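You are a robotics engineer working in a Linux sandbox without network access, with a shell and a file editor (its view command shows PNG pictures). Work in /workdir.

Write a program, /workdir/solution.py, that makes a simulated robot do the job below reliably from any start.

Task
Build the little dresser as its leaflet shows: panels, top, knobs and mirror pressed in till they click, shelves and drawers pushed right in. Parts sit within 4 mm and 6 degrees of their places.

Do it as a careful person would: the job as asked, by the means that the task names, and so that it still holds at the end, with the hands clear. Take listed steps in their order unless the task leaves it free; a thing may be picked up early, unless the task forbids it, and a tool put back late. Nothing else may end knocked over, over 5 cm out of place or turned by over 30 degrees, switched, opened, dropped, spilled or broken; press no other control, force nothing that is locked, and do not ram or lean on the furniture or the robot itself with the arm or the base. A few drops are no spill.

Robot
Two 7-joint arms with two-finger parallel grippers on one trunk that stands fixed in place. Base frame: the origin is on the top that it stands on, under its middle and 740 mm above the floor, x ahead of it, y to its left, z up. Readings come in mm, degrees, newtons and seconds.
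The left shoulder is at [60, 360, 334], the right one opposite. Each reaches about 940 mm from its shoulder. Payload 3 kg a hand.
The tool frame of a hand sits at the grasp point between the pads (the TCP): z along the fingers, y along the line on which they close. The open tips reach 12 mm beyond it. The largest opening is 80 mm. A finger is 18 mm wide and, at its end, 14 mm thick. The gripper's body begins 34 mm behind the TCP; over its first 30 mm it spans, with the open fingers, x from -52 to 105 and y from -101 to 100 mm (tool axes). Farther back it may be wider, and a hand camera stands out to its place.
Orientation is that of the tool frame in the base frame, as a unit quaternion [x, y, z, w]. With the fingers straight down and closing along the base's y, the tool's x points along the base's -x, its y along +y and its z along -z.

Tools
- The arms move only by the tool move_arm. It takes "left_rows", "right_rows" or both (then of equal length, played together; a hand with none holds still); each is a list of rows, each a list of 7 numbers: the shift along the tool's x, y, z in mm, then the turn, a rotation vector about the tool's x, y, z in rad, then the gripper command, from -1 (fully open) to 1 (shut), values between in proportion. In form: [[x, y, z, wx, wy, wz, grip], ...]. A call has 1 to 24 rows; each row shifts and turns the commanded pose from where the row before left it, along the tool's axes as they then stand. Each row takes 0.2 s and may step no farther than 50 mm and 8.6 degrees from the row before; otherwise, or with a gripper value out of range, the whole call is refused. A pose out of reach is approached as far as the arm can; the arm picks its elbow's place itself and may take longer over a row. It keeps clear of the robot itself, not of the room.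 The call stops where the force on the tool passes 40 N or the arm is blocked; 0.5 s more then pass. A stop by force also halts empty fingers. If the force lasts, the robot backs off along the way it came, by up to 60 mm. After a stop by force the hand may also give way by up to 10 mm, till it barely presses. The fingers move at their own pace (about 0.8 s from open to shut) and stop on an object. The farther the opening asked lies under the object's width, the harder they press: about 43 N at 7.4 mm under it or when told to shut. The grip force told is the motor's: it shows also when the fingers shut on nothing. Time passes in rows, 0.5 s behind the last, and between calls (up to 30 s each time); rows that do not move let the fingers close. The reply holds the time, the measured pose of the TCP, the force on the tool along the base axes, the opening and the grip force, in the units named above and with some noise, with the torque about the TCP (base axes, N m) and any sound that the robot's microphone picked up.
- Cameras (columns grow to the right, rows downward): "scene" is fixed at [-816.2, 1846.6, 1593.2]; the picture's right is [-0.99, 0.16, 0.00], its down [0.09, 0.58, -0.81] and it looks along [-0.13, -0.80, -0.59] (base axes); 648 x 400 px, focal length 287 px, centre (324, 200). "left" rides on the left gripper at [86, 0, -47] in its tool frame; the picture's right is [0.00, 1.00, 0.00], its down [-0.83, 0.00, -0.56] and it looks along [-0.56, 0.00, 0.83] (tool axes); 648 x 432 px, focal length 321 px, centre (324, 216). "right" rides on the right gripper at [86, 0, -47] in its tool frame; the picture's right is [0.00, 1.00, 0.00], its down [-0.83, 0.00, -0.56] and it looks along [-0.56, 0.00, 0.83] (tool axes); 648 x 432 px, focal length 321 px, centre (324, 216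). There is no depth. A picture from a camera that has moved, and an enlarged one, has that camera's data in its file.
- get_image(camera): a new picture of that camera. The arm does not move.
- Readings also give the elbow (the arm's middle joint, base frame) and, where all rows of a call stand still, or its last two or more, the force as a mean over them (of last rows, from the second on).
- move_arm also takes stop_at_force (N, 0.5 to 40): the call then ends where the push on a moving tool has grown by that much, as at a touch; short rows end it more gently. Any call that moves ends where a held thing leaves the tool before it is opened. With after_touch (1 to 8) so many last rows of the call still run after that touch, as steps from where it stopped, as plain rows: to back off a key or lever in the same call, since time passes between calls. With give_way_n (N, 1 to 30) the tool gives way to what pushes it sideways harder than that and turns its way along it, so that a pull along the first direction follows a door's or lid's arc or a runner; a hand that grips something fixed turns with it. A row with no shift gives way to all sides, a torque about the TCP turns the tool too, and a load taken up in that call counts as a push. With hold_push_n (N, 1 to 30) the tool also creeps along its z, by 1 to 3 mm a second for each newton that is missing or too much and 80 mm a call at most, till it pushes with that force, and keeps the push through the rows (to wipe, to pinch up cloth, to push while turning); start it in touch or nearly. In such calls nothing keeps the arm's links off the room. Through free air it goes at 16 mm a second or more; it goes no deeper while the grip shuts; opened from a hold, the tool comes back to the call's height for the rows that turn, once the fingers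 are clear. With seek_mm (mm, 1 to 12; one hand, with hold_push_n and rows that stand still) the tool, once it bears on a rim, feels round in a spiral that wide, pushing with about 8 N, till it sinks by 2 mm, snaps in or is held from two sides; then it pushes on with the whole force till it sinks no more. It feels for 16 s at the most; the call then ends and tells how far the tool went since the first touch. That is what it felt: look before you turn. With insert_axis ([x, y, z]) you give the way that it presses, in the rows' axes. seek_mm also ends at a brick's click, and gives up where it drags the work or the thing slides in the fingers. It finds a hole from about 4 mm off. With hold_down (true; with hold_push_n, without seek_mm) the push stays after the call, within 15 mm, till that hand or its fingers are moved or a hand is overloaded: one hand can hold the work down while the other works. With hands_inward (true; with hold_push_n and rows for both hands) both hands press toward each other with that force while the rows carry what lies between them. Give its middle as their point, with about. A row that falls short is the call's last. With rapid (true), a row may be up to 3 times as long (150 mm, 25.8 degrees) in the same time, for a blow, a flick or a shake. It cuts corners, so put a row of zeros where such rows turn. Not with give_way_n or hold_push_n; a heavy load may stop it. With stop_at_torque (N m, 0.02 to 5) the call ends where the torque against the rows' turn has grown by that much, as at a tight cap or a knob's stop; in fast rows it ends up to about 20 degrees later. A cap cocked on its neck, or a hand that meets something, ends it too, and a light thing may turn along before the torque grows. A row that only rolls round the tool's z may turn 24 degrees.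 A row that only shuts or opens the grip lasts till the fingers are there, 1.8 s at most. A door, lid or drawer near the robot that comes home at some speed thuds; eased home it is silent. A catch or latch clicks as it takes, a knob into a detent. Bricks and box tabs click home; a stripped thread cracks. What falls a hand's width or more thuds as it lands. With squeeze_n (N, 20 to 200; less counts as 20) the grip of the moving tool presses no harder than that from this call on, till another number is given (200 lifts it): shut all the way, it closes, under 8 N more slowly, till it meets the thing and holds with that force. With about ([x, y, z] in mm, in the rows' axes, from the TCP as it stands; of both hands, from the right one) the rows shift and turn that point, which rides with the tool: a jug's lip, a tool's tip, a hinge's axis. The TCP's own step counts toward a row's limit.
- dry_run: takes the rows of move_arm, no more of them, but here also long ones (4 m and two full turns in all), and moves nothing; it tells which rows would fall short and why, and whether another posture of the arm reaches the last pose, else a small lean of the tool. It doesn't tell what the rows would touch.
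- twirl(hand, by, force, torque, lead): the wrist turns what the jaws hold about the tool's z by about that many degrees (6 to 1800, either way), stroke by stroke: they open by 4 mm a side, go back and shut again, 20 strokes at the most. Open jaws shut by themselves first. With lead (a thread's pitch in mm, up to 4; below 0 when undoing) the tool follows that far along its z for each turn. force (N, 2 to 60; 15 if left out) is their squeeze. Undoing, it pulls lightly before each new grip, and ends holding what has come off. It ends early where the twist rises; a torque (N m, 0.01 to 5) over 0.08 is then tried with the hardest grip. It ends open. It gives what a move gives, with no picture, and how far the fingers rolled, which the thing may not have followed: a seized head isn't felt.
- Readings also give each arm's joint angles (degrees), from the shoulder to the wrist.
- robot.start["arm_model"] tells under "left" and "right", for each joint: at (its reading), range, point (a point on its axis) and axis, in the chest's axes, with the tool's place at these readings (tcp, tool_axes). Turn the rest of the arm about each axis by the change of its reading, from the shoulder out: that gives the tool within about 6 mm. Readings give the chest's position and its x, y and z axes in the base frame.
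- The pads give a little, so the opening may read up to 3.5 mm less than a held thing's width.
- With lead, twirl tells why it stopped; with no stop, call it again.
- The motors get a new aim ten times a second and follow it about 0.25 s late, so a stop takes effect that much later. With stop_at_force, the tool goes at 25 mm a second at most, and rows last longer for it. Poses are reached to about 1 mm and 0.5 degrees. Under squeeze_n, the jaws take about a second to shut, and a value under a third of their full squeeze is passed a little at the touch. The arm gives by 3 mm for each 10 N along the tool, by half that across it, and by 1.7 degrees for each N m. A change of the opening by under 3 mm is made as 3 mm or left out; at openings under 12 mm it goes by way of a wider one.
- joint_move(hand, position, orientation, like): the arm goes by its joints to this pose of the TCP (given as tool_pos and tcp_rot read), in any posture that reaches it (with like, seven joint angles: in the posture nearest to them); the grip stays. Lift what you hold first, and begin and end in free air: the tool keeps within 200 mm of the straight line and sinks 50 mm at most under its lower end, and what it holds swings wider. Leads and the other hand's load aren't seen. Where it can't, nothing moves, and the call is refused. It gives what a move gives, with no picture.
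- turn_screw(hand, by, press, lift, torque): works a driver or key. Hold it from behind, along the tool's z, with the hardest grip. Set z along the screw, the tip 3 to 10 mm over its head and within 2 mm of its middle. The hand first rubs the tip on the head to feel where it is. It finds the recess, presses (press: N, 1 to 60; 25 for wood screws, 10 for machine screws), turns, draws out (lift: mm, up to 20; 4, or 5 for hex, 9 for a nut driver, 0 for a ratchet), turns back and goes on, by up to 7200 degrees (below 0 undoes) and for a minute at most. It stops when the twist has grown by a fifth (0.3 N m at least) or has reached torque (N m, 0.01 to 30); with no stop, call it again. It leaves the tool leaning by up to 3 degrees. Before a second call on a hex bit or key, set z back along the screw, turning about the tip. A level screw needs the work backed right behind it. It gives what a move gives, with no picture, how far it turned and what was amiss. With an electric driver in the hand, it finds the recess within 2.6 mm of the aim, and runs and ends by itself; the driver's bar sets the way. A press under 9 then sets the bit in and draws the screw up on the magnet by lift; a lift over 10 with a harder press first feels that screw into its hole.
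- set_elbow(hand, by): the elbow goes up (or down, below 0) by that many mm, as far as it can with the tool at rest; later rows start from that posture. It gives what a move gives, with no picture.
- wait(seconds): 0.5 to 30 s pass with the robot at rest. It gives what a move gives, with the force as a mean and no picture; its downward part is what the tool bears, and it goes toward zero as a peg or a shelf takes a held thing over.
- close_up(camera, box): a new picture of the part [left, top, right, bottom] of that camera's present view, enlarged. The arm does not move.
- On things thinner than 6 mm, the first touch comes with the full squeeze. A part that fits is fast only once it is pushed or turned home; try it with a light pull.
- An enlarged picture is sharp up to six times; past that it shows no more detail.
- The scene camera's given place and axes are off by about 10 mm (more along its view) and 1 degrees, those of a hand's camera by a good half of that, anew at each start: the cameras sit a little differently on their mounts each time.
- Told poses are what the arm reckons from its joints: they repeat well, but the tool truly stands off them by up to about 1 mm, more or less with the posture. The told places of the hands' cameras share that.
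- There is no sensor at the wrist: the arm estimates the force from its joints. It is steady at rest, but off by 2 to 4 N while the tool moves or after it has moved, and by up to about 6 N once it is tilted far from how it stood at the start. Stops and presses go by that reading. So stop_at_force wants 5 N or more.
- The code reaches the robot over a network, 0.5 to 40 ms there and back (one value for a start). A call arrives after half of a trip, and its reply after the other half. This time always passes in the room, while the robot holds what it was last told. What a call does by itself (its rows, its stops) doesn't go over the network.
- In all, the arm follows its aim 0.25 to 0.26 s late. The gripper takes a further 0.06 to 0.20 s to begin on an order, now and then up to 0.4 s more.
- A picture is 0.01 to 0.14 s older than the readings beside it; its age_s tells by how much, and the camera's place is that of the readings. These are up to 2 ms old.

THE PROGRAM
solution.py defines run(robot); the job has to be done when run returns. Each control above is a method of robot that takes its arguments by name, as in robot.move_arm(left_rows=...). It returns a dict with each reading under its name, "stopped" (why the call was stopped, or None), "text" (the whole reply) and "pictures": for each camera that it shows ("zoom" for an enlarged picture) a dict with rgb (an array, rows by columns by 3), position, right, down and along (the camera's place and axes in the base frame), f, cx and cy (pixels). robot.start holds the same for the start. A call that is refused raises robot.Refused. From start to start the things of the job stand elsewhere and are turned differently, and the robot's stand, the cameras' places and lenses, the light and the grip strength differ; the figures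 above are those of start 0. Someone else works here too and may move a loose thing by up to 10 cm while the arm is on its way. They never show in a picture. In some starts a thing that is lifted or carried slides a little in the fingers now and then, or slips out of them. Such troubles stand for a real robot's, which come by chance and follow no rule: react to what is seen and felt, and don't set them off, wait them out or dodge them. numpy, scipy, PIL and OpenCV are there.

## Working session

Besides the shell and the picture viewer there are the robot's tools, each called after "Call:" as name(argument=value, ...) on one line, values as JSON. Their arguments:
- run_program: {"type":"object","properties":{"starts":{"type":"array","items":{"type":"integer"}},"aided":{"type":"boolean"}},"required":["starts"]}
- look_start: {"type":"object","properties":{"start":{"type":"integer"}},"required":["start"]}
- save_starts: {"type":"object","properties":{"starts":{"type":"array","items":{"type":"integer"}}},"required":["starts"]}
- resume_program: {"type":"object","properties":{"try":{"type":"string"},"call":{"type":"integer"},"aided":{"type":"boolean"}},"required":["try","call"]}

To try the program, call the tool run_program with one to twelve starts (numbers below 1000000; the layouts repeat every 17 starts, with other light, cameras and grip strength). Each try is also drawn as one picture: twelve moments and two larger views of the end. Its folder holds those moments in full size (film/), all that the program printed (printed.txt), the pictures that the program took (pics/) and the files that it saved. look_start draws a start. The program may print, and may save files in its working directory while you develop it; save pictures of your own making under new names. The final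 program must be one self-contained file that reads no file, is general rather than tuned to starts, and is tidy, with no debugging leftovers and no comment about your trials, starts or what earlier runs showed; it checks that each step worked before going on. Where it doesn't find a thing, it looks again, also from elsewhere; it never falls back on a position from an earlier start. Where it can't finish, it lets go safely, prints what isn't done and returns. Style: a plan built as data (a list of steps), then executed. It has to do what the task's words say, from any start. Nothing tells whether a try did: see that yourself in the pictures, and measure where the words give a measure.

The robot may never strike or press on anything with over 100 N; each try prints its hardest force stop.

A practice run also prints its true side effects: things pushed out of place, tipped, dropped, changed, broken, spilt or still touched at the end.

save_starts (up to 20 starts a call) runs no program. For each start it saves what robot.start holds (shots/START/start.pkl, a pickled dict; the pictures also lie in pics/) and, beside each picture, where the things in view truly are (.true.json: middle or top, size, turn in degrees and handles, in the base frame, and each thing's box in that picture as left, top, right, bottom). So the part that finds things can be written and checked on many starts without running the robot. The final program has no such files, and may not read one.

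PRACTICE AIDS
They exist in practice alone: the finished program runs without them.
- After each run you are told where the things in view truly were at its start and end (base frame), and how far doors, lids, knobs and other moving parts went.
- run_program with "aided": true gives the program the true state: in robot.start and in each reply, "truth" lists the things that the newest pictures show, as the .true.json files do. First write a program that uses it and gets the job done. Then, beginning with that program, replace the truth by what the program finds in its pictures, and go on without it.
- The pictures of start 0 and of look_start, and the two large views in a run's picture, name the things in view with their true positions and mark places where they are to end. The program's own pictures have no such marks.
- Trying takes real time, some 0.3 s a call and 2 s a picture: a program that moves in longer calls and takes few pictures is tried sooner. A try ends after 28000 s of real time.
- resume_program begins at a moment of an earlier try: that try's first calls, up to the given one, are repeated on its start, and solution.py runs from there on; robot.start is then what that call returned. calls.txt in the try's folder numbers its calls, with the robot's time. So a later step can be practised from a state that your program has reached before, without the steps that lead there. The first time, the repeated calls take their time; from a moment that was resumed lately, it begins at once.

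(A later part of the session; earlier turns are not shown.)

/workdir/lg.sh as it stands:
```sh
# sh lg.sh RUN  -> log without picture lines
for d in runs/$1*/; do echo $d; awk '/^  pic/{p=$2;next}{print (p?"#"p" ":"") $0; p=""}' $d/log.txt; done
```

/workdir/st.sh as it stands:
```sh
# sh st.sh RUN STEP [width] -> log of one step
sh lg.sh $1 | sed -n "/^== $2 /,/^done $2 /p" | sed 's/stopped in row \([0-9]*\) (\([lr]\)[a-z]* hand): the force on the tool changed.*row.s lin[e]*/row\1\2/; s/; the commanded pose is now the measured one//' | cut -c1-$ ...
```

```bash
cd /workdir && cut -c1-220 runs/080_start68/log.txt | head -80
```

```text
== 14 press knob 3 in
carry knob right 11.70 [4.8 6.5 2.7 15.7 -119.3 119.3] [444.0 -140.0 8.0 69.3 -69.3 -69.3]
  pic 1
measure knob 0.14 [1.6 -1.4 0.0 -0.0 -0.0 16.9]
TROUBLE the knob is not where it was
  pic 2
  pic 3
  pic 4
  pic 5
  pic 6
again knob [532.9 -200.3 0.0] 4 0.59 51.42 [535.1 -192.1 6.7 88.9 -0.7 -0.6]
TROUBLE no grip gets the knob to its place
carry knob left 12.90 [-5.0 9.0 4.0 -20.5 116.4 -116.4] [439.0 -136.1 8.0 89.4 11.8 11.8]
  pic 7
measure knob 0.80 [-2.2 -0.4 -0.0 0.0 0.0 -1.3]
grip knob left 21.30 [-0.4 0.2 -0.1 0.1 -0.0 0.3]
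set down [0.3 -0.5 -0.1 0.2 0.1 0.1]
  pic 8
knob now 0.81 [-0.2 -0.0 1.6 0.0 0.2 0.0]
measure knob 0.82 [0.1 0.0 -0.1 0.0 0.0 -0.0]
carry knob right 7.61 [0.0 7.9 12.3 90.7 -90.7 52.4] False
  pic 9
measure knob 0.84 [1.9 0.1 0.2 -0.0 -0.0 1.1]
grip knob right 14.30 [0.5 0.2 -0.3 -0.1 0.3 0.1]
shows plinth 280
  pic 10
measure plinth 0.59 [-0.6 0.1 0.2 0.0 0.0 0.4]
  pic 11
in hand knob 0.73 [-0.3 0.1 -0.5 -0.0 0.8 0.0]
  pic 12
in hand knob 0.81 [-0.0 0.0 -0.0 0.0 0.1 0.0]
shows plinth 256
measure plinth 0.54 [-0.1 0.0 0.1 -0.0 -0.0 0.0]
entered 2.74 [-2.2 -0.9 -1.5]
in 2.84 []
  pic 13
measure plinth 0.62 [0.2 -0.9 0.1 -0.1 -0.0 -0.0]
adjust knob 0.82 [1.1 -0.1 -0.4 -0.0 -0.1 0.0]
  press 7.31 5.60
pushed 1.51 ['heard: snap']
  pic 14
adjust knob 0.74 [0.4 0.1 0.0 0.0 -0.0 0.0]
done 14 True clock 1077.80 cpu 29.00
== 15 stand the dresser up
  pic 15
measure plinth 0.66 [-0.5 -0.4 -0.3 -0.0 -0.1 -0.2]
grip plinth right 45.80 [0.1 -0.4 1.4 -0.3 -0.3 0.2]
tipped [-6.9 0.4 2.6]
  pic 16
measure plinth 0.87 [-4.7 0.7 -0.5 -0.0 -0.0 -0.6]
done 15 True clock 1118.80 cpu 1.09
== 16 see that the drawers have stayed in
  pic 17
measure plinth 0.74 [0.8 1.2 -0.3 0.1 0.0 0.1]
front 0.92 0.66 0.79 0.57 1.84
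front 0.87 0.70 0.88 0.70 0.37
front 0.88 0.71 0.88 0.71 0.08
done 16 True clock 1124.50 cpu 1.70
== 17 press the mirror in
carry mirror right 4.08 [0.0 0.0 62.0 180.0 0.0 0.0] False
  pic 18
measure panel block 0.66 [-1.0 0.5 0.2 -0.0 0.0 0.2]
adjust mirror 0.45 [0.0 -0.1 0.0 -0.0 0.0 -0.1]
grip mirror right 5.60 [0.1 0.1 0.0 0.3 0.1 -0.1]
shows plinth 390
  pic 19
measure plinth 0.72 [-0.6 -0.1 0.5 -0.1 0.0 0.2]
  pic 20
shows plinth 381
measure plinth 0.72 [0.1 -0.1 0.2 -0.0 -0.0 0.0]
entered 6.60 [-0.4 -0.4 0.4]
  press 7.60 2.30
  press 6.30 2.90
  press 6.20 6.70
  press 6.10 8.50
  press 6.10 12.70
  press 6.00 14.30
  press 5.90 18.90
  press 6.10 20.50
  press 6.10 22.60
```

View /workdir/runs/080_start68/film.png

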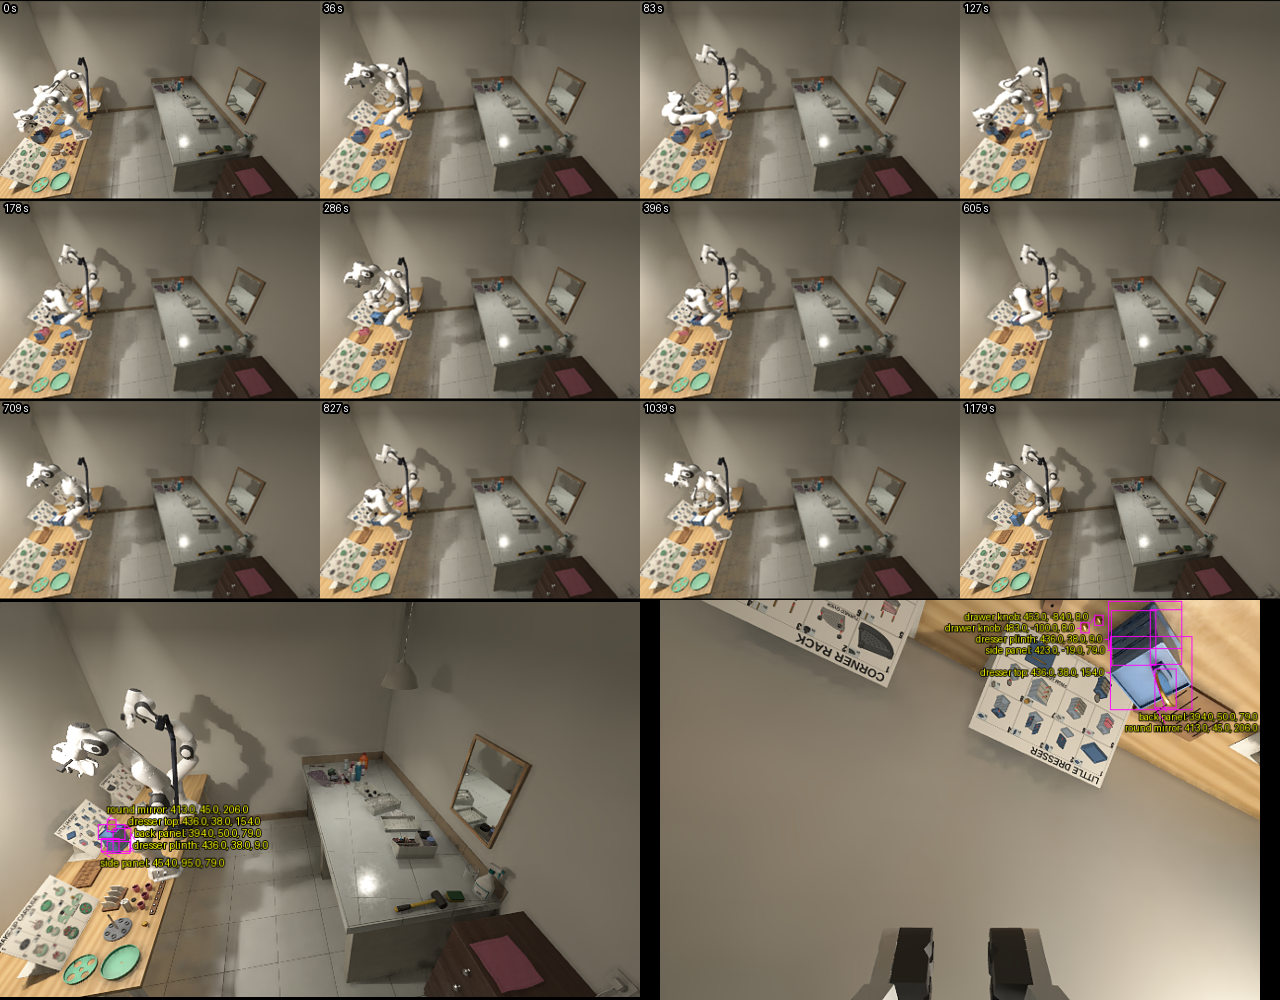

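```bash
cd /workdir && for k in 12 13; do sh st.sh 079_start68 $k 170 | grep -v -e press -e pic -e shows; done | head -70; ls runs/080_start68 | head -30; grep -c knob shots/0/*.true.json shots/0/pics/*.true.json 2>/dev/null
```

```text
carry knob left 4.60 [0.0 0.0 14.2 0.0 180.0 0.0] False
#84 measure knob block 0.74 [-0.0 0.1 -0.3 -0.0 -0.0 -0.4]
adjust knob 0.86 [-0.9 0.2 -0.1 0.1 -0.1 0.0]
grip knob left 14.70 [-0.3 -0.1 0.5 0.1 0.1 0.2]
#85 measure plinth 0.67 [0.2 -0.2 -0.6 0.0 0.0 0.0]
#86 in hand knob 0.91 [-1.3 0.1 1.4 0.0 0.3 0.0]
#87 in hand knob 0.87 [0.0 0.0 0.0 -0.0 0.4 -0.0]
measure plinth 0.61 [-0.3 0.2 -0.3 0.1 -0.0 0.1]
entered 1.27 [-0.6 1.1 3.8]
in -0.73 ['heard: snap']
done 12 True clock 837.00 cpu 4.75
carry knob left 9.63 [0.0 6.5 4.0 89.4 -11.8 11.8] [482.0 -96.5 8.0 87.8 -23.5 -23.5]
#88 measure knob 0.75 [0.2 0.4 -0.0 0.0 -0.0 -1.1]
grip knob left 21.70 [0.4 -0.1 -0.7 0.0 -0.3 -0.1]
set down [0.3 -0.0 -0.5 0.1 -0.0 0.1]
#89 knob now 0.73 [-1.4 -0.0 0.8 0.0 0.6 0.0]
measure knob 0.74 [0.0 -0.1 0.1 -0.0 0.0 -0.1]
carry knob left 5.33 [0.0 7.9 13.3 100.8 100.8 -41.8] False
#90 measure knob 0.86 [-0.4 0.9 -0.1 -0.0 0.0 -0.0]
grip knob left 14.30 [-0.1 0.0 0.3 -0.2 -0.3 0.2]
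#91 measure plinth 0.80 [0.3 -0.9 0.2 0.0 0.0 0.4]
#92 in hand knob 0.79 [0.3 0.1 0.5 -0.1 -0.4 0.1]
#93 in hand knob 0.80 [0.0 -0.0 0.0 0.0 -0.2 -0.0]
measure plinth 0.74 [0.2 0.0 0.1 -0.0 -0.1 0.0]
entered 2.84 [-1.8 1.7 0.3]
in 2.94 []
#94 measure plinth 0.64 [-0.5 1.1 -0.3 -0.0 -0.0 -0.4]
adjust knob 0.75 [-0.1 0.2 -0.3 0.0 0.1 0.0]
pushed 1.84 ['heard: snap']
#95 adjust knob 0.59 [-0.5 0.8 0.0 -0.1 0.0 0.0]
done 13 True clock 930.10 cpu 8.14
calls.txt
film
film.png
log.txt
pics
printed.txt
solution.py
state15.pkl
state16.pkl
state17.pkl
state18.pkl
state19.pkl
v001.pkl
v002.pkl
v003.pkl
v004.pkl
v005.pkl
v006.pkl
v007.pkl
v008.pkl
v009.pkl
v010.pkl
v011.pkl
v012.pkl
v013.pkl
v014.pkl
v015.pkl
v016.pkl
v017.pkl
v018.pkl
shots/0/pics/000_left.true.json:1
shots/0/pics/000_right.true.json:1
shots/0/pics/000_scene.true.json:1
```

```bash
cd /workdir && cat src/kit.py
```

```text
# ---------------------------------------------------------------- the parts
# Each part goes into its seat along its own -z. The dresser's frame is the plinth's: y to the back, z up.

class Shape:
    """A part as boxes (for hiding and for clearance) and as points on its visible edges.

    A round part is turned about its z; its edges are those seen from the side of its x."""

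    def __init__(self, round=False):
        self.round = round
        self.boxes, self.points, self.tangents = np.empty((0, 2, 3)), np.empty((0, 3)), np.empty((0, 3))

    @property
    def middle(self):
        return (self.boxes[:, 0].min(0) + self.boxes[:, 1].max(0)) / 2

    @property
    def half(self):
        return self.boxes[:, 1].max(0) - self.middle

    def solid(self, x, y, z):
        self.boxes = np.vstack([self.boxes, [np.sort([x, y, z]).T]])
        return self

    def line(self, a, b, trim=0.5):
        a, b = np.array(a, float), np.array(b, float)
        length = np.linalg.norm(b - a)
        n = int(np.clip(1.6 * np.sqrt(length), 2, 30))
        along = np.linspace(trim, length - trim, n + 2)[1:-1, None]
        self.points = np.vstack([self.points, a + along * unit(b - a)])
        self.tangents = np.vstack([self.tangents, np.tile(unit(b - a), (n, 1))])
        return self

    def lines(self, x, y, z, trim=0.5):
        """Parallel edges: one of x, y, z is a tuple (their span), the others are numbers or lists of numbers."""
        choices = [[v] if isinstance(v, tuple) else [(c, c) for c in np.atleast_1d(v)] for v in (x, y, z)]
        for spans in itertools.product(*choices):
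            self.line(*np.transpose(spans), trim)
        return self

    def frame(self, x, y, z, trim=0.5):
        """The sides of rectangles: two of x, y, z are tuples."""
        for k in [k for k, v in enumerate((x, y, z)) if isinstance(v, tuple)]:
            self.lines(*[list(v) if i == k else v for i, v in enumerate((x, y, z))], trim)
        return self

    def ring(self, centre, u, v, n=24):
        a = np.linspace(0, 2 * np.pi, n, endpoint=False)[:, None]
        self.points = np.vstack([self.points, centre + np.cos(a) * u + np.sin(a) * v])
        self.tangents = np.vstack([self.tangents, unit(np.cos(a) * v - np.sin(a) * u)])
        return self

    def add(self, other, T):
        """Joins another shape, placed at T with its axes parallel to these."""
        self.boxes = np.vstack([self.boxes, np.sort(apply(T, other.boxes), 1)])
        if other.round == self.round:
            self.points = np.vstack([self.points, apply(T, other.points)])
            self.tangents = np.vstack([self.tangents, other.tangents @ T[:3, :3].T])
        return self

    def skin(self, spacing):
        """Points on the faces of the boxes."""
        out = []
        for lo, hi in self.boxes:
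            grid = np.array(list(itertools.product(*[np.linspace(a, b, 1 + int(np.ceil((b - a) / spacing))) for a, b in zip(lo, hi)])))
            out.append(grid[(np.isclose(grid, lo) | np.isclose(grid, hi)).any(1)])
        return np.vstack(out)


def span(half):
    return -half, half


def panel(half, foot, head):
    s = Shape().solid(span(half), span(2.5), (0, 122)).solid(span(foot), span(2.5), (-9, 0)).solid(span(head), span(2.5), (122, 128))
    s.lines([-half, half], [-2.5, 2.5], (0, 122)).lines([-half, half], span(2.5), [0, 122])
    s.lines((-half, -head), [-2.5, 2.5], 122).lines((head, half), [-2.5, 2.5], 122).lines([-head, head], span(2.5), 122)
    return s.lines([-head, head], [-2.5, 2.5], (122, 127.5)).frame(span(head - 1.2), span(1.3), 130, 0.2)


def side_panel():
    s = panel(44, 35, 16)
    for low, high, edge in ((4, 7, 7), (35.5, 38.5, 35.5), (43.3, 46.3, 46.3), (77.5, 80.5, 77.5), (85.3, 88.3, 88.3)):
        s.solid(span(44), span(6.5), (low, high)).lines(span(44), [-6.5, 6.5], edge)
        s.lines([-44, 44], (2.5, 6.5), edge).lines([-44, 44], (-6.5, -2.5), edge)
    return s


def drawer():
    s = Shape().solid(span(61), (0, 37), (-5, 0)).solid(span(51.5), (0, 3), (-88.9, -5)).solid(span(51.5), (0, 33), (-88.9, -85.5))
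    s.solid((48.5, 51.5), (0, 33), (-88.9, -5)).solid((-51.5, -48.5), (0, 33), (-88.9, -5))
    s.frame(span(61), (0, 37), [-5, 0], 2).lines([-61, 61], 37, (-5, 0)).lines([-51.5, 51.5], 0, (-85.5, -5))
    s.lines([-51.5, -48.5, 48.5, 51.5], 33, (-85.5, -5)).lines(span(48.5), 33, [-85.5, -88.9]).frame(span(48.5), 3, (-85.5, -5))
    return s.ring((0, 18.5, 0), (3.3, 0, 0), (0, 3.3, 0), 16)


def top():
    s = Shape().solid(span(68), span(54), (0, 12)).solid(span(23), (14, 34), (12, 28))
    for sign in (-1, 1):
        s.solid((65 * sign, 68 * sign), span(54), (12, 22)).solid(span(68), (51 * sign, 54 * sign), (12, 22))
    s.frame(span(68), span(54), [0, 22], 6).frame(span(65), span(51), [12, 22], 4).lines([-23, 23], [14, 34], (12, 28))
    return s.frame(span(23), (14, 34), [12, 28]).frame(span(15.3), (21.2, 26.8), 28)


def mirror():
    s = Shape().solid(span(15), span(2.5), (-12, 0)).solid(span(20), span(3), (0, 10)).lines(span(20), [-3, 3], 0).lines([-20, 20], span(3), 0)
    for a in np.radians([12, 28, 45, 62, 78]):
        s.solid(span(39.5 * np.cos(a)), span(3), (47.5 - 39.5 * np.sin(a), 47.5 + 39.5 * np.sin(a)))
    for sign, (y, radius) in itertools.product((-1, 1), ((3, 36), (2, 39.6))):
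        s.ring((0, sign * y, 47.5), (radius, 0, 0), (0, 0, radius), 40)
    return s


def knob():
    s = Shape(round=True).solid(span(2.6), span(2.6), (-7.7, 0)).solid(span(5.3), span(5.3), (0, 13.5))
    s.solid(span(7.2), span(3), (0.3, 12)).solid(span(3), span(7.2), (0.3, 12))
    for radius, z, n in ((7.5, 0, 24), (6.45, 13.5, 24), (1.9, -8, 12)):
        s.ring((0, 0, z), (radius, 0, 0), (0, radius, 0), n)
    for _ in range(3):
        s.lines(0, [-7.9, 7.9], (1, 11.5), 0).lines(0, [-2.9, 2.9], (-5, 0), 0)
    return s


def leaflet():
    """A board that leans back along y, on a stand."""
    s = Shape()
    for k in range(28):
        s.solid(span(210), (5.57 * k - 100, 97 - 1.4 * k), (9.5 * k, 9.5 * k + 9.5))
    return s


PLINTH = Shape().solid(span(68), span(54), (0, 18)).frame(span(68), span(54), [0, 18], 6).frame(span(45.3), (41.2, 46.8), 18)
PLINTH.frame((56.2, 61.8), (-38.3, 32.3), 18).frame((-61.8, -56.2), (-38.3, 32.3), 18)
BACK, SIDE, TOP, DRAWER, MIRROR, LEAFLET = panel(61.5, 45, 20), side_panel(), top(), drawer(), mirror(), leaflet()
SHELF = Shape().solid(span(56), span(2), (0, 88)).frame(span(56), [-2, 2], (0, 88), 3)
SHELF.lines([-56, 56], span(2), [3, 85]).lines([-53, 53], span(2), 88)
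KNOB = knob()
LEAFLET_FACE = Shape().solid(span(1), span(1), span(1)).lines(span(210), -97, 5.5).lines(span(210), 55.4, 265.5)
LEAFLET_FACE.line((-210, -97, 5.5), (-210, 55.4, 265.5)).line((210, -97, 5.5), (210, 55.4, 265.5))
FINGER = Shape().solid(span(9.6), (-0.3, 15), (-12, 12.5)).solid(span(11.5), (-0.3, 27), (-40, -9))
COLUMN = Shape().solid(span(50), span(62), (0, 400)).solid((-140, 62), span(50), (0, 400))
GRIPPER = Shape().solid((-53, 30), span(101), (-100, -34)).solid((30, 110), span(15), (-80, -42)).solid(span(50), span(50), (-300, -100))
PANEL_BLOCK = Shape().solid(span(66), span(118), (0, 19)).frame(span(66), span(118), [0, 19], 6)
KNOB_BLOCK = Shape().solid(span(20), span(72), (0, 17)).frame(span(20), span(72), [0, 17], 5)
```

```bash
cd /workdir && cat src/stock.py
```

```text
# ---------------------------------------------------------------- what lies on the table

LYING_DRAWER, STANDING_DRAWER = turn("x", 90) @ shift(z=44.45), shift(0, -18.5, 88.9)
LYING_KNOB, KNOB_HOLES = shift(z=8) @ turn("x", 90) @ shift(z=-4), [shift(0, y, 18) for y in (-50, 0, 50)]
UPENDED_SHELF = shift(z=88) @ DOWN
COLOURS = {"plinth": "blue", "back": "blue", "side": "blue", "top": "blue", "shelf": "pink", "drawer": "white", "knob": "gold",
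           "mirror": "gold grey", "knob block": "brown", "panel block": "brown", "leaflet": "blue pink white gold brown"}
BLOCK_SLOTS = [("back", shift(0, 102.5, 19)), ("side", shift(0, 61.5, 19)), ("side", shift(0, 20.5, 19)),
               ("shelf", shift(0, -20.5, 5)), ("shelf", shift(0, -61.5, 5)), ("mirror", shift(0, -102.5, 19))]
BOARD = [("blue", (2, 18), patch(span(68), span(54)))]
PATTERNS = {
    "leaflet": [("white brown blue pink gold", (0,), [(span(230), (-115, 0), -1), (span(210), (-97, 90), 1)]),
                ("white", (0,), [(span(210), (-112, -97), -1), (span(210), (-97, -75), 1)])],
    "plinth": BOARD, "top": BOARD,
    "drawer": [("white", (33,), patch(span(53), span(46), 20))],
    "knob block": [("brown", (3, 17), patch(span(20), span(72)))],
    "panel block": [("brown pink blue gold", (0, 19), patch(span(66), span(118)))]}


def steepest(views, T):
    """The view that shows a place best."""
    def merit(view):
        ring = apply(shift(*T[:2, 3]), [(x, y, 20) for x in (-60, 0, 60) for y in (-60, 0, 60)])
        seen = view.inside(view.project(ring)) & ~hidden(view.T[:3, 3], ring, view.blinds)
        return seen.mean() - 0.3 * np.linalg.norm((view.T - T)[:2, 3]) / view.T[2, 3]
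    return max(views, key=merit)


def settled(shape, T, rest, turns, views, others=(), doubt=5.0, swing=3.0):
    """The best fit of a shape that rests on the table at about T, turned by any of turns."""
    fits = [Fit(shape, T @ turn("z", a) @ rest, [steepest(views, T)], (doubt, doubt, 0, 0, 0, swing), others, inv(rest)) for a in turns]
    return max(fits, key=lambda fit: fit.score)


def bedded(shape, T, angle=2.0, gap=2.0):
    """The pose T, made to rest squarely on the table if it does so within angle and gap. A round shape is turned to have its y up."""
    if shape.round:
        T, angle = T @ turn("z", np.degrees(np.arctan2(-T[2, 0], T[2, 1]))), max(angle, 9)
    up = np.rint(0.7 * T[2, :3])
    lowest = lambda T: apply(T, shape.boxes.reshape(-1, 3))[:, 2].min() - 0.8 * shape.round
    if up @ T[2, :3] < np.cos(np.radians(angle)) or lowest(T) > gap:
        return T
    T = T @ shift(*shape.middle) @ pose(R=Rot.from_rotvec(unit(np.cross(up, T[2, :3]) + 1e-9) * np.arccos(min(up @ T[2, :3], 1))).as_matrix())
    return shift(z=-lowest(T @ shift(*-shape.middle))) @ T @ shift(*-shape.middle)


def locate(shape, views, alike, others, line, hints):
    """The best fit of a shape in any attitude, near a line of sight or as one of hints has it. All views but the first are enlarged."""
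    def best(starts, spread, count):
        fits = [Fit(shape, T, views, np.resize(spread, 6), others, inv(T) @ shift(*apply(T, shape.middle))) for T in starts]
        return sorted(fits, key=lambda fit: -fit.proof)[:count]

    def resting(T, turns):
        T = bedded(shape, T, 30, 40)
        return [bedded(shape, T @ shift(*shape.middle) @ R @ shift(*-shape.middle), 30, 40) for R in turns]
    starts, faces = guesses(shape, views[1:] or views, alike, others, line), [pose(R=R) for R in Rot.create_group("O").as_matrix()]
    fits = best(starts + hints, 3, 3)
    fits += best([fit.T for fit in fits] + [T for fit in fits for T in resting(fit.T, faces) if T[2, :3] @ fit.T[2, :3] > 0.85], 4, 2)
    if max(fit.score for fit in fits) < 0.55:
        fits += best([fit.T for fit in best([T for start in starts[:8:4] for T in resting(start, faces)], (8, 8, 0, 0, 0, 5), 4)], 3, 2)
    return max(fits + best([fit.T for fit in fits], 1.5, 1), key=lambda fit: fit.proof)


class Missing(Trouble):
    """A thing is not where it was. places: where else it may be."""

    def __init__(self, thing, *places):
        super().__init__(f"the {thing.name} is not where it was")
        self.thing, self.places = thing, places


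SURVEY = {"left": [(330, 130), (470, 420), (360, 720)], "right": [(330, -130), (470, -400)]}
CALIBRATION = [(-100, 0, 0, 190), (0, 0, 0, 190), (100, 0, 0, 190), (50, -90, 90, 300), (-50, -90, -90, 300)]
SHAPES = {"plinth": PLINTH, "top": TOP, "back": BACK, "side": SIDE, "shelf": SHELF, "drawer": DRAWER, "knob": KNOB, "mirror": MIRROR,
          "leaflet": LEAFLET, "panel block": PANEL_BLOCK, "knob block": KNOB_BLOCK}


class Scout(Cell):
    """Finds the kit, and keeps what is known of it up to date."""

    def add(self, name, T, parent=None):
        self.room.things.append(Thing(name, SHAPES[name], T, parent))
        return self.room.things[-1]

    def all(self, name):
        return [thing for thing in self.room.things if thing.name == name]

    def survey(self):
        """Looks the table over, calibrates the cameras and takes stock."""
        views = {hand: [] for hand in self.hands}
        for hand in self.hands:
            hand.glide(shift(z=max(0, 380 - hand.T[2, 3])) @ hand.T, stop_at_force=25)
        for aside in ((0, 0), (-70, 90), (50, -90)):
            self.room.things[2:] = [Thing("unknown", Shape().solid((100, 770), span(1500), (0, 200)).solid((360, 770), span(1500), (0, 270)), HERE)]
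            for hand in self.hands:
                hand.other.park()
                views[hand] += [hand.look() for place in SURVEY[hand.name] if hand.overlook(*np.add(place, aside), 600)]
                hand.tint = table_tint(views[hand])
                for view in views[hand]:
                    view.tint = hand.tint
            if self.take_stock(sum(views.values(), [])):
                break
        else:
            raise Trouble("the kit is not all there")
        for hand in self.hands[::-1]:
            self.calibrate(hand)
            for view in views[hand]:
                view.remount(hand.mount)
        self.take_stock(sum(views.values(), []))
        block = self.all("knob block")[0]
        view = self.overlook(block.T[:2, 3]).look(self.room.corners(block), 20)
        fits = [settled(KNOB_BLOCK, block.T @ shift(x), HERE, (0,), [view], self.around(block)) for x in (0, -10, 10)]
        block.put(max(fits, key=lambda fit: fit.score).T)
        log("knob block", *[fit.score for fit in fits])
        for _ in KNOB_HOLES:
            self.add("knob", *self.find_knob(block))
        for drawer in self.all("drawer"):
            self.face_drawer(drawer)

    def take_stock(self, views):
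        """Replaces all that is known by what the views show. Tells whether that is the whole kit."""
        del self.room.things[2:]
        for score, T in Chart(views, (0, -1000), (800, 1400), 4.0).match(PATTERNS["leaflet"], range(-120, -59, 2), 4):
            if score > 0.55:
                fit = Fit(LEAFLET_FACE, T, views, (8, 8, 0, 0, 0, 1.5))
                self.add("leaflet", fit.T if fit.score > 0.45 else T)
        chart = Chart(views, (0, -700), (760, 1100), 3.0, self.room.bodies()[2:])
        places = lambda name, count, least: [T for score, T in chart.match(PATTERNS[name], range(0, 180, 5), count) if score > least]
        boards, drawers, knob_blocks = places("plinth", 2, 0.6), places("drawer", 3, 0.62), places("knob block", 1, 0.5)
        if len(boards) < 2 or len(drawers) < 3 or not knob_blocks:
            return False
        fits = [[settled(shape, T, HERE, (0, 180), views) for shape in (PLINTH, TOP)] for T in boards]
        plinth, top = max([(fits[0][0], fits[1][1]), (fits[1][0], fits[0][1])], key=lambda pair: pair[0].score + pair[1].score)
        self.dresser = self.add("plinth", plinth.T)
        self.add("top", top.T)
        for T in drawers:
            self.add("drawer", settled(DRAWER, T, LYING_DRAWER, (0, 180), views).T)
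        self.add("knob block", settled(KNOB_BLOCK, knob_blocks[0], HERE, (0,), views).T)
        block = self.add("panel block", HERE)
        for name, T in BLOCK_SLOTS:
            self.add(name, T, block)
        fit = self.block_on(chart, block)
        block.put(fit.T)
        self.room.chart_clutter(views, [thing.T[:2, 3] for thing in self.room.things[2:] if thing.name != "leaflet"])
        return min(fit.score + 0.05, plinth.score, top.score) > 0.55

    def block_on(self, chart, block):
        """The best fit on a chart of a block with what stands in it."""
        starts = [T @ shift(y=y) for _, T in chart.match(PATTERNS[block.name], range(0, 180, 5), 2) for y in (-41, -20, 0, 20, 41)]
        return max((settled(self.room.whole(block), T, HERE, (0, 180), chart.views, doubt=7) for T in starts), key=lambda fit: fit.score)

    def calibrate(self, hand):
        """Finds where the hand's camera truly sits, from views of one part from all round."""
        reach = lambda thing: abs(np.linalg.norm(thing.T[:2, 3] - hand.arm.points[0, :2]) - 470) + 150 * (thing.name == "drawer")
        for thing in sorted(self.all("plinth") + self.all("top") + self.all("drawer"), key=reach):
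            middle = shift(*self.room.corners(thing).mean(0)[:2])
            for yaw in range(0, 360, 30):
                poses = [middle @ turn("z", yaw + a) @ shift(x, y, z) @ DOWN for a, x, y, z in CALIBRATION]
                postures = hand.fits(poses, 80, margin=20) > 0 and hand.postures(poses)
                if postures:
                    break
            else:
                continue
            hand.enter(poses, postures)
            views = []
            for T in poses:
                hand.glide(T)
                views.append(hand.look(self.room.corners(thing), 25))
            starts = [middle @ turn("z", a) @ inv(middle) @ thing.T for a in (0, 180)]
            T = max(starts, key=lambda T: sum(Fit(thing.shape, T, [view], (10, 10, 10, 2, 2, 2)).score for view in views))
            for doubt in (10, 1.5, 0.6):
                fits = [Fit(thing.shape, T, [view], np.repeat([doubt, 0.2 * doubt], 3)) for view in views]
                hand.mount, T = calibrate([fit for fit in fits if fit.score > 0.5] or fits, T)
                for view in views:
                    view.remount(hand.mount)
            if min(Fit(thing.shape, T, [view], np.repeat([0.3, 0.05], 3)).score for view in views) > 0.6:
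                return
            hand.mount = HERE
        raise Trouble(f"the {hand.name} camera could not be calibrated")

    def nearest(self, place):
        """The hands, first the one that is better placed to look at a place."""
        return sorted(self.hands, key=lambda hand: 1000 * bool(hand.held) + abs(np.linalg.norm(place - hand.arm.points[0, :2]) - 450))

    def overlook(self, place, height=430):
        """The hand whose camera now looks down on a place."""
        for hand in self.nearest(place):
            if np.linalg.norm((hand.T @ hand.camera @ shift(z=height))[:3, 3] - (*place, 0)) < 30 or hand.overlook(*place, height):
                return hand
        raise Cramped("no camera gets there")

    def around(self, thing):
        """What may hide a thing."""
        return [(shape, T) for shape, T in self.room.bodies([thing])[2:] if apart(T, thing.T) < 350]

    def face_drawer(self, drawer):
        """Tells a drawer's front from its back, in an enlarged picture."""
        corners = self.room.corners(drawer)
        shown = lambda hand: hand.lens.inside(hand.lens.project(corners, hand.T @ hand.camera), (20, 20)).all() and hand.T[2, 3] < 450 \
            and hand.lens.project(corners, hand.T @ hand.camera)[:, 1].max() < 290
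        hand = next(filter(shown, self.hands), None) or self.overlook(corners.mean(0)[:2])
        drawer.put(settled(DRAWER, level(drawer.T @ inv(LYING_DRAWER)), LYING_DRAWER, (0, 90, 180, 270), [hand.look(corners)], self.around(drawer)).T)

    def sweep(self, *places):
        """Hands that look down, one after the other, on these places and then all round the first."""
        ring = [places[0] + aside for aside in ((30, -110), (-60, 110), (30, 220), (-120, -60), (-60, -240))]
        for place in [*places, *ring]:
            try:
                yield self.overlook(np.clip(place, (170, -450), (520, 850))), place
            except Cramped:
                continue

    def find_knob(self, block):
        """A knob that is not yet known, in or near its block: its pose, and the block if it stands in that."""
        known, others = self.all("knob"), self.room.bodies()[2:]
        for hand, place in self.sweep(block.T[:2, 3] + (-40, 0)):
            view = hand.look(np.array([(*place, 0)]), 190)
            hiding = [(thing.shape, thing.T) for thing in self.all("leaflet") + self.all("mirror") + known]
            size = 16 * view.f / view.T[2, 3]
            gold = cv2.GaussianBlur((colours(view)["gold"] * ~silhouettes(view, hiding + view.blinds, 3)).astype(np.float32), (0, 0), 0.35 * size)
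            peaks = np.argwhere((gold == ndimage.maximum_filter(gold, int(1.6 * size))) & (gold > 0.12))
            peaks = [k[::-1] for k in sorted(peaks, key=lambda k: -gold[tuple(k)])[:8]]
            for pixel in sorted(peaks, key=lambda pixel: np.linalg.norm(view.meets(pixel, 8) - block.T[:3, 3])):
                holes = [hole for hole in KNOB_HOLES if np.linalg.norm(view.project(apply(block.T @ hole, (0, 0, 8))) - pixel) < 0.6 * size]
                point = view.meets(pixel, 25 if holes else 8)
                fit = self.knob_at(point, hand.look(point[None], 22), others, *[block.T @ hole for hole in holes])
                log("knob?", point, len(holes), fit.score, fit.T[2, :3])
                if fit.score > 0.42 and all(apart(fit.T, knob.T) > 10 for knob in known):
                    return (inv(block.T) @ fit.T, block) if holes else (fit.T, None)
        raise Trouble("a knob is nowhere to be seen")

    def knob_at(self, point, view, others, hole=None):
        """The best fit of a knob in a hole of its block, or at a point on the table."""
        if hole is not None:
            return Fit(KNOB, hole, [view], (2, 2, 0, 0, 0, 0), others)
        lying = settled(KNOB, shift(*point[:2]), LYING_KNOB, range(0, 360, 30), [view], others, 2.5, 12)
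        upturned = settled(KNOB, shift(*point[:2]), shift(z=14) @ DOWN, [0], [view], others, 2.5, 0)
        return upturned if upturned.score > lying.score + 0.1 else lying

    def measure(self, thing, views, doubt=3.0):
        """Corrects the place of a thing that rests on the table, with all that is fitted to it."""
        before, pivot = thing.T, inv(thing.T) @ shift(*self.room.corners(thing).mean(0))
        least, swing = 0.42 if "knob" in thing.name else 0.5, 3 if thing.name == "knob" else 0.6
        search = lambda doubt: Fit(self.room.whole(thing), before, views, (doubt, doubt, 0.3, 0.1, 0.1, swing * doubt), self.around(thing), pivot)
        fit = search(doubt)
        if fit.score < 0.6:
            fit = max(fit, search(9), key=lambda other: other.score + 0.06 * (other is fit and fit.score > least))
        log("measure", thing.name, fit.score, fit.offset * fit.spread)
        if fit.score < least:
            raise Missing(thing)
        thing.put(fit.T)
        if apart(before @ pivot, fit.T @ pivot) > 9:
            raise Trouble(f"the {thing.name} has shifted")

    def shows(self, hand, thing):
        """Whether a hand's camera looks down on enough of a thing, past what the hand holds, to measure it."""
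        eye, shape = hand.T @ hand.camera, self.room.whole(thing)
        points = apply(thing.T, shape.points)
        seen = hand.lens.inside(hand.lens.project(points, eye)) & ~hidden(eye[:3, 3], points, [(shape, thing.T), *self.around(thing)])
        log("shows", thing.name, seen.sum())
        return hand.T[2, 2] < -0.45 and seen.sum() > 60

    def adjust(self, part, view, spread, starts=()):
        """Corrects how a part sits in its block or in the dresser, as it was or as one of starts has it. Tells whether it is there."""
        fit = max((Fit(part.shape, T, [view], spread, self.around(part)) for T in starts or [part.T]), key=lambda fit: fit.weight)
        log("adjust", part.name, fit.score, fit.offset * fit.spread)
        if fit.score > 0.42:
            part.put(fit.T, part.parent)
        return fit.score > 0.42

    def alike(self, thing):
        """For each colour of a thing and what is fitted to it, the other bodies that may show that."""
        names = {name for part in self.room.things[2:] if part.rides_on(thing) for name in COLOURS[part.name].split()}
        known = [other for other in self.room.things[2:] if not other.rides_on(thing)]
        columns = [(COLUMN, shift(*hand.arm.points[0, :2])) for hand in self.hands]
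        return {name: columns + [(other.shape, other.T) for other in known if name in ("grey", *COLOURS[other.name].split())] for name in names}

    def berths(self, thing):
        """(pose, thing) for the empty places in the blocks and in the dresser into which a thing may have fallen."""
        places = [(T, self.all("panel block")[0]) for name, T in BLOCK_SLOTS if name == thing.name]
        places += [(T, self.all("knob block")[0]) for T in KNOB_HOLES if thing.name == "knob"]
        places += [(step.seat, self.dresser) for step in PLAN if step.part == thing.name]
        return [(base.T @ T, base) for T, base in places if all(other is thing or apart(base.T @ T, other.T) > 12 for other in self.all(thing.name))]

    def find_again(self, thing, *places):
        """Looks for a thing that has been moved or dropped, where it was last and at these places."""
        shape, alike, others, tried = self.room.whole(thing), self.alike(thing), self.room.bodies([thing])[2:], []
        for hand, place in self.sweep(self.room.corners(thing).mean(0)[:2], *places):
            hand.open(hand.opening if hand.held else 80)
            view = hand.look(np.array([(*place, 0)]), 150 + 2 * shape.half.max())
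            lines = patches(view, alike, others, shape.half.max(), self.room.is_clutter, place)
            for line in [line for line in lines if all(np.linalg.norm(line[0] - point) > shape.half.max() / 2 for point in tried)][:2]:
                tried.append(line[0])
                hints = [T for T, _ in self.berths(thing) + [(bedded(shape, thing.T, 30, 500), None)] if apart(T, shift(*line[0])) < 150]
                if thing.name == "knob":
                    hints.append(self.knob_at(view.meets(view.project(line[0]), 8), hand.look(line[:1], 22), others).T)
                if thing.name.endswith("block"):
                    hints.append(self.block_on(Chart([view], line[0, :2] - 250, line[0, :2] + 250, 3.0, others), thing).T)
                fit = locate(shape, [view] + self.look_round(line, np.linalg.norm(shape.half) + 15), alike, others, line, hints)
                log("again", thing.name, line[0], len(fit.views), fit.score, fit.proof, untwist(fit.T))
                if fit.score > 0.5 and fit.proof > 20:
                    upended = thing.name == "shelf" and fit.T[2, 2] < 0
                    T = bedded(shape, fit.T @ UPENDED_SHELF if upended else fit.T)
                    blocks = [base for berth, base in self.berths(thing) if apart(berth, T) < 4 and T[2, 2] > 0.99 and base is not self.dresser]
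                    thing.astray = not blocks
                    return thing.put(T, *blocks)
        raise Cramped(f"the {thing.name} is nowhere to be seen")

    def look_round(self, points, border):
        """Enlarged pictures of the points, from three sides if the arms get there."""
        views, target = [], points.mean(0)
        for bearing in (0, 110, -110):
            hand = next((hand for hand in self.nearest(target[:2]) if hand.watch(target, np.add(bearing, (0, -30, 30)), [68])), None)
            views += [hand.look(points, border)] if hand else []
        return views
```

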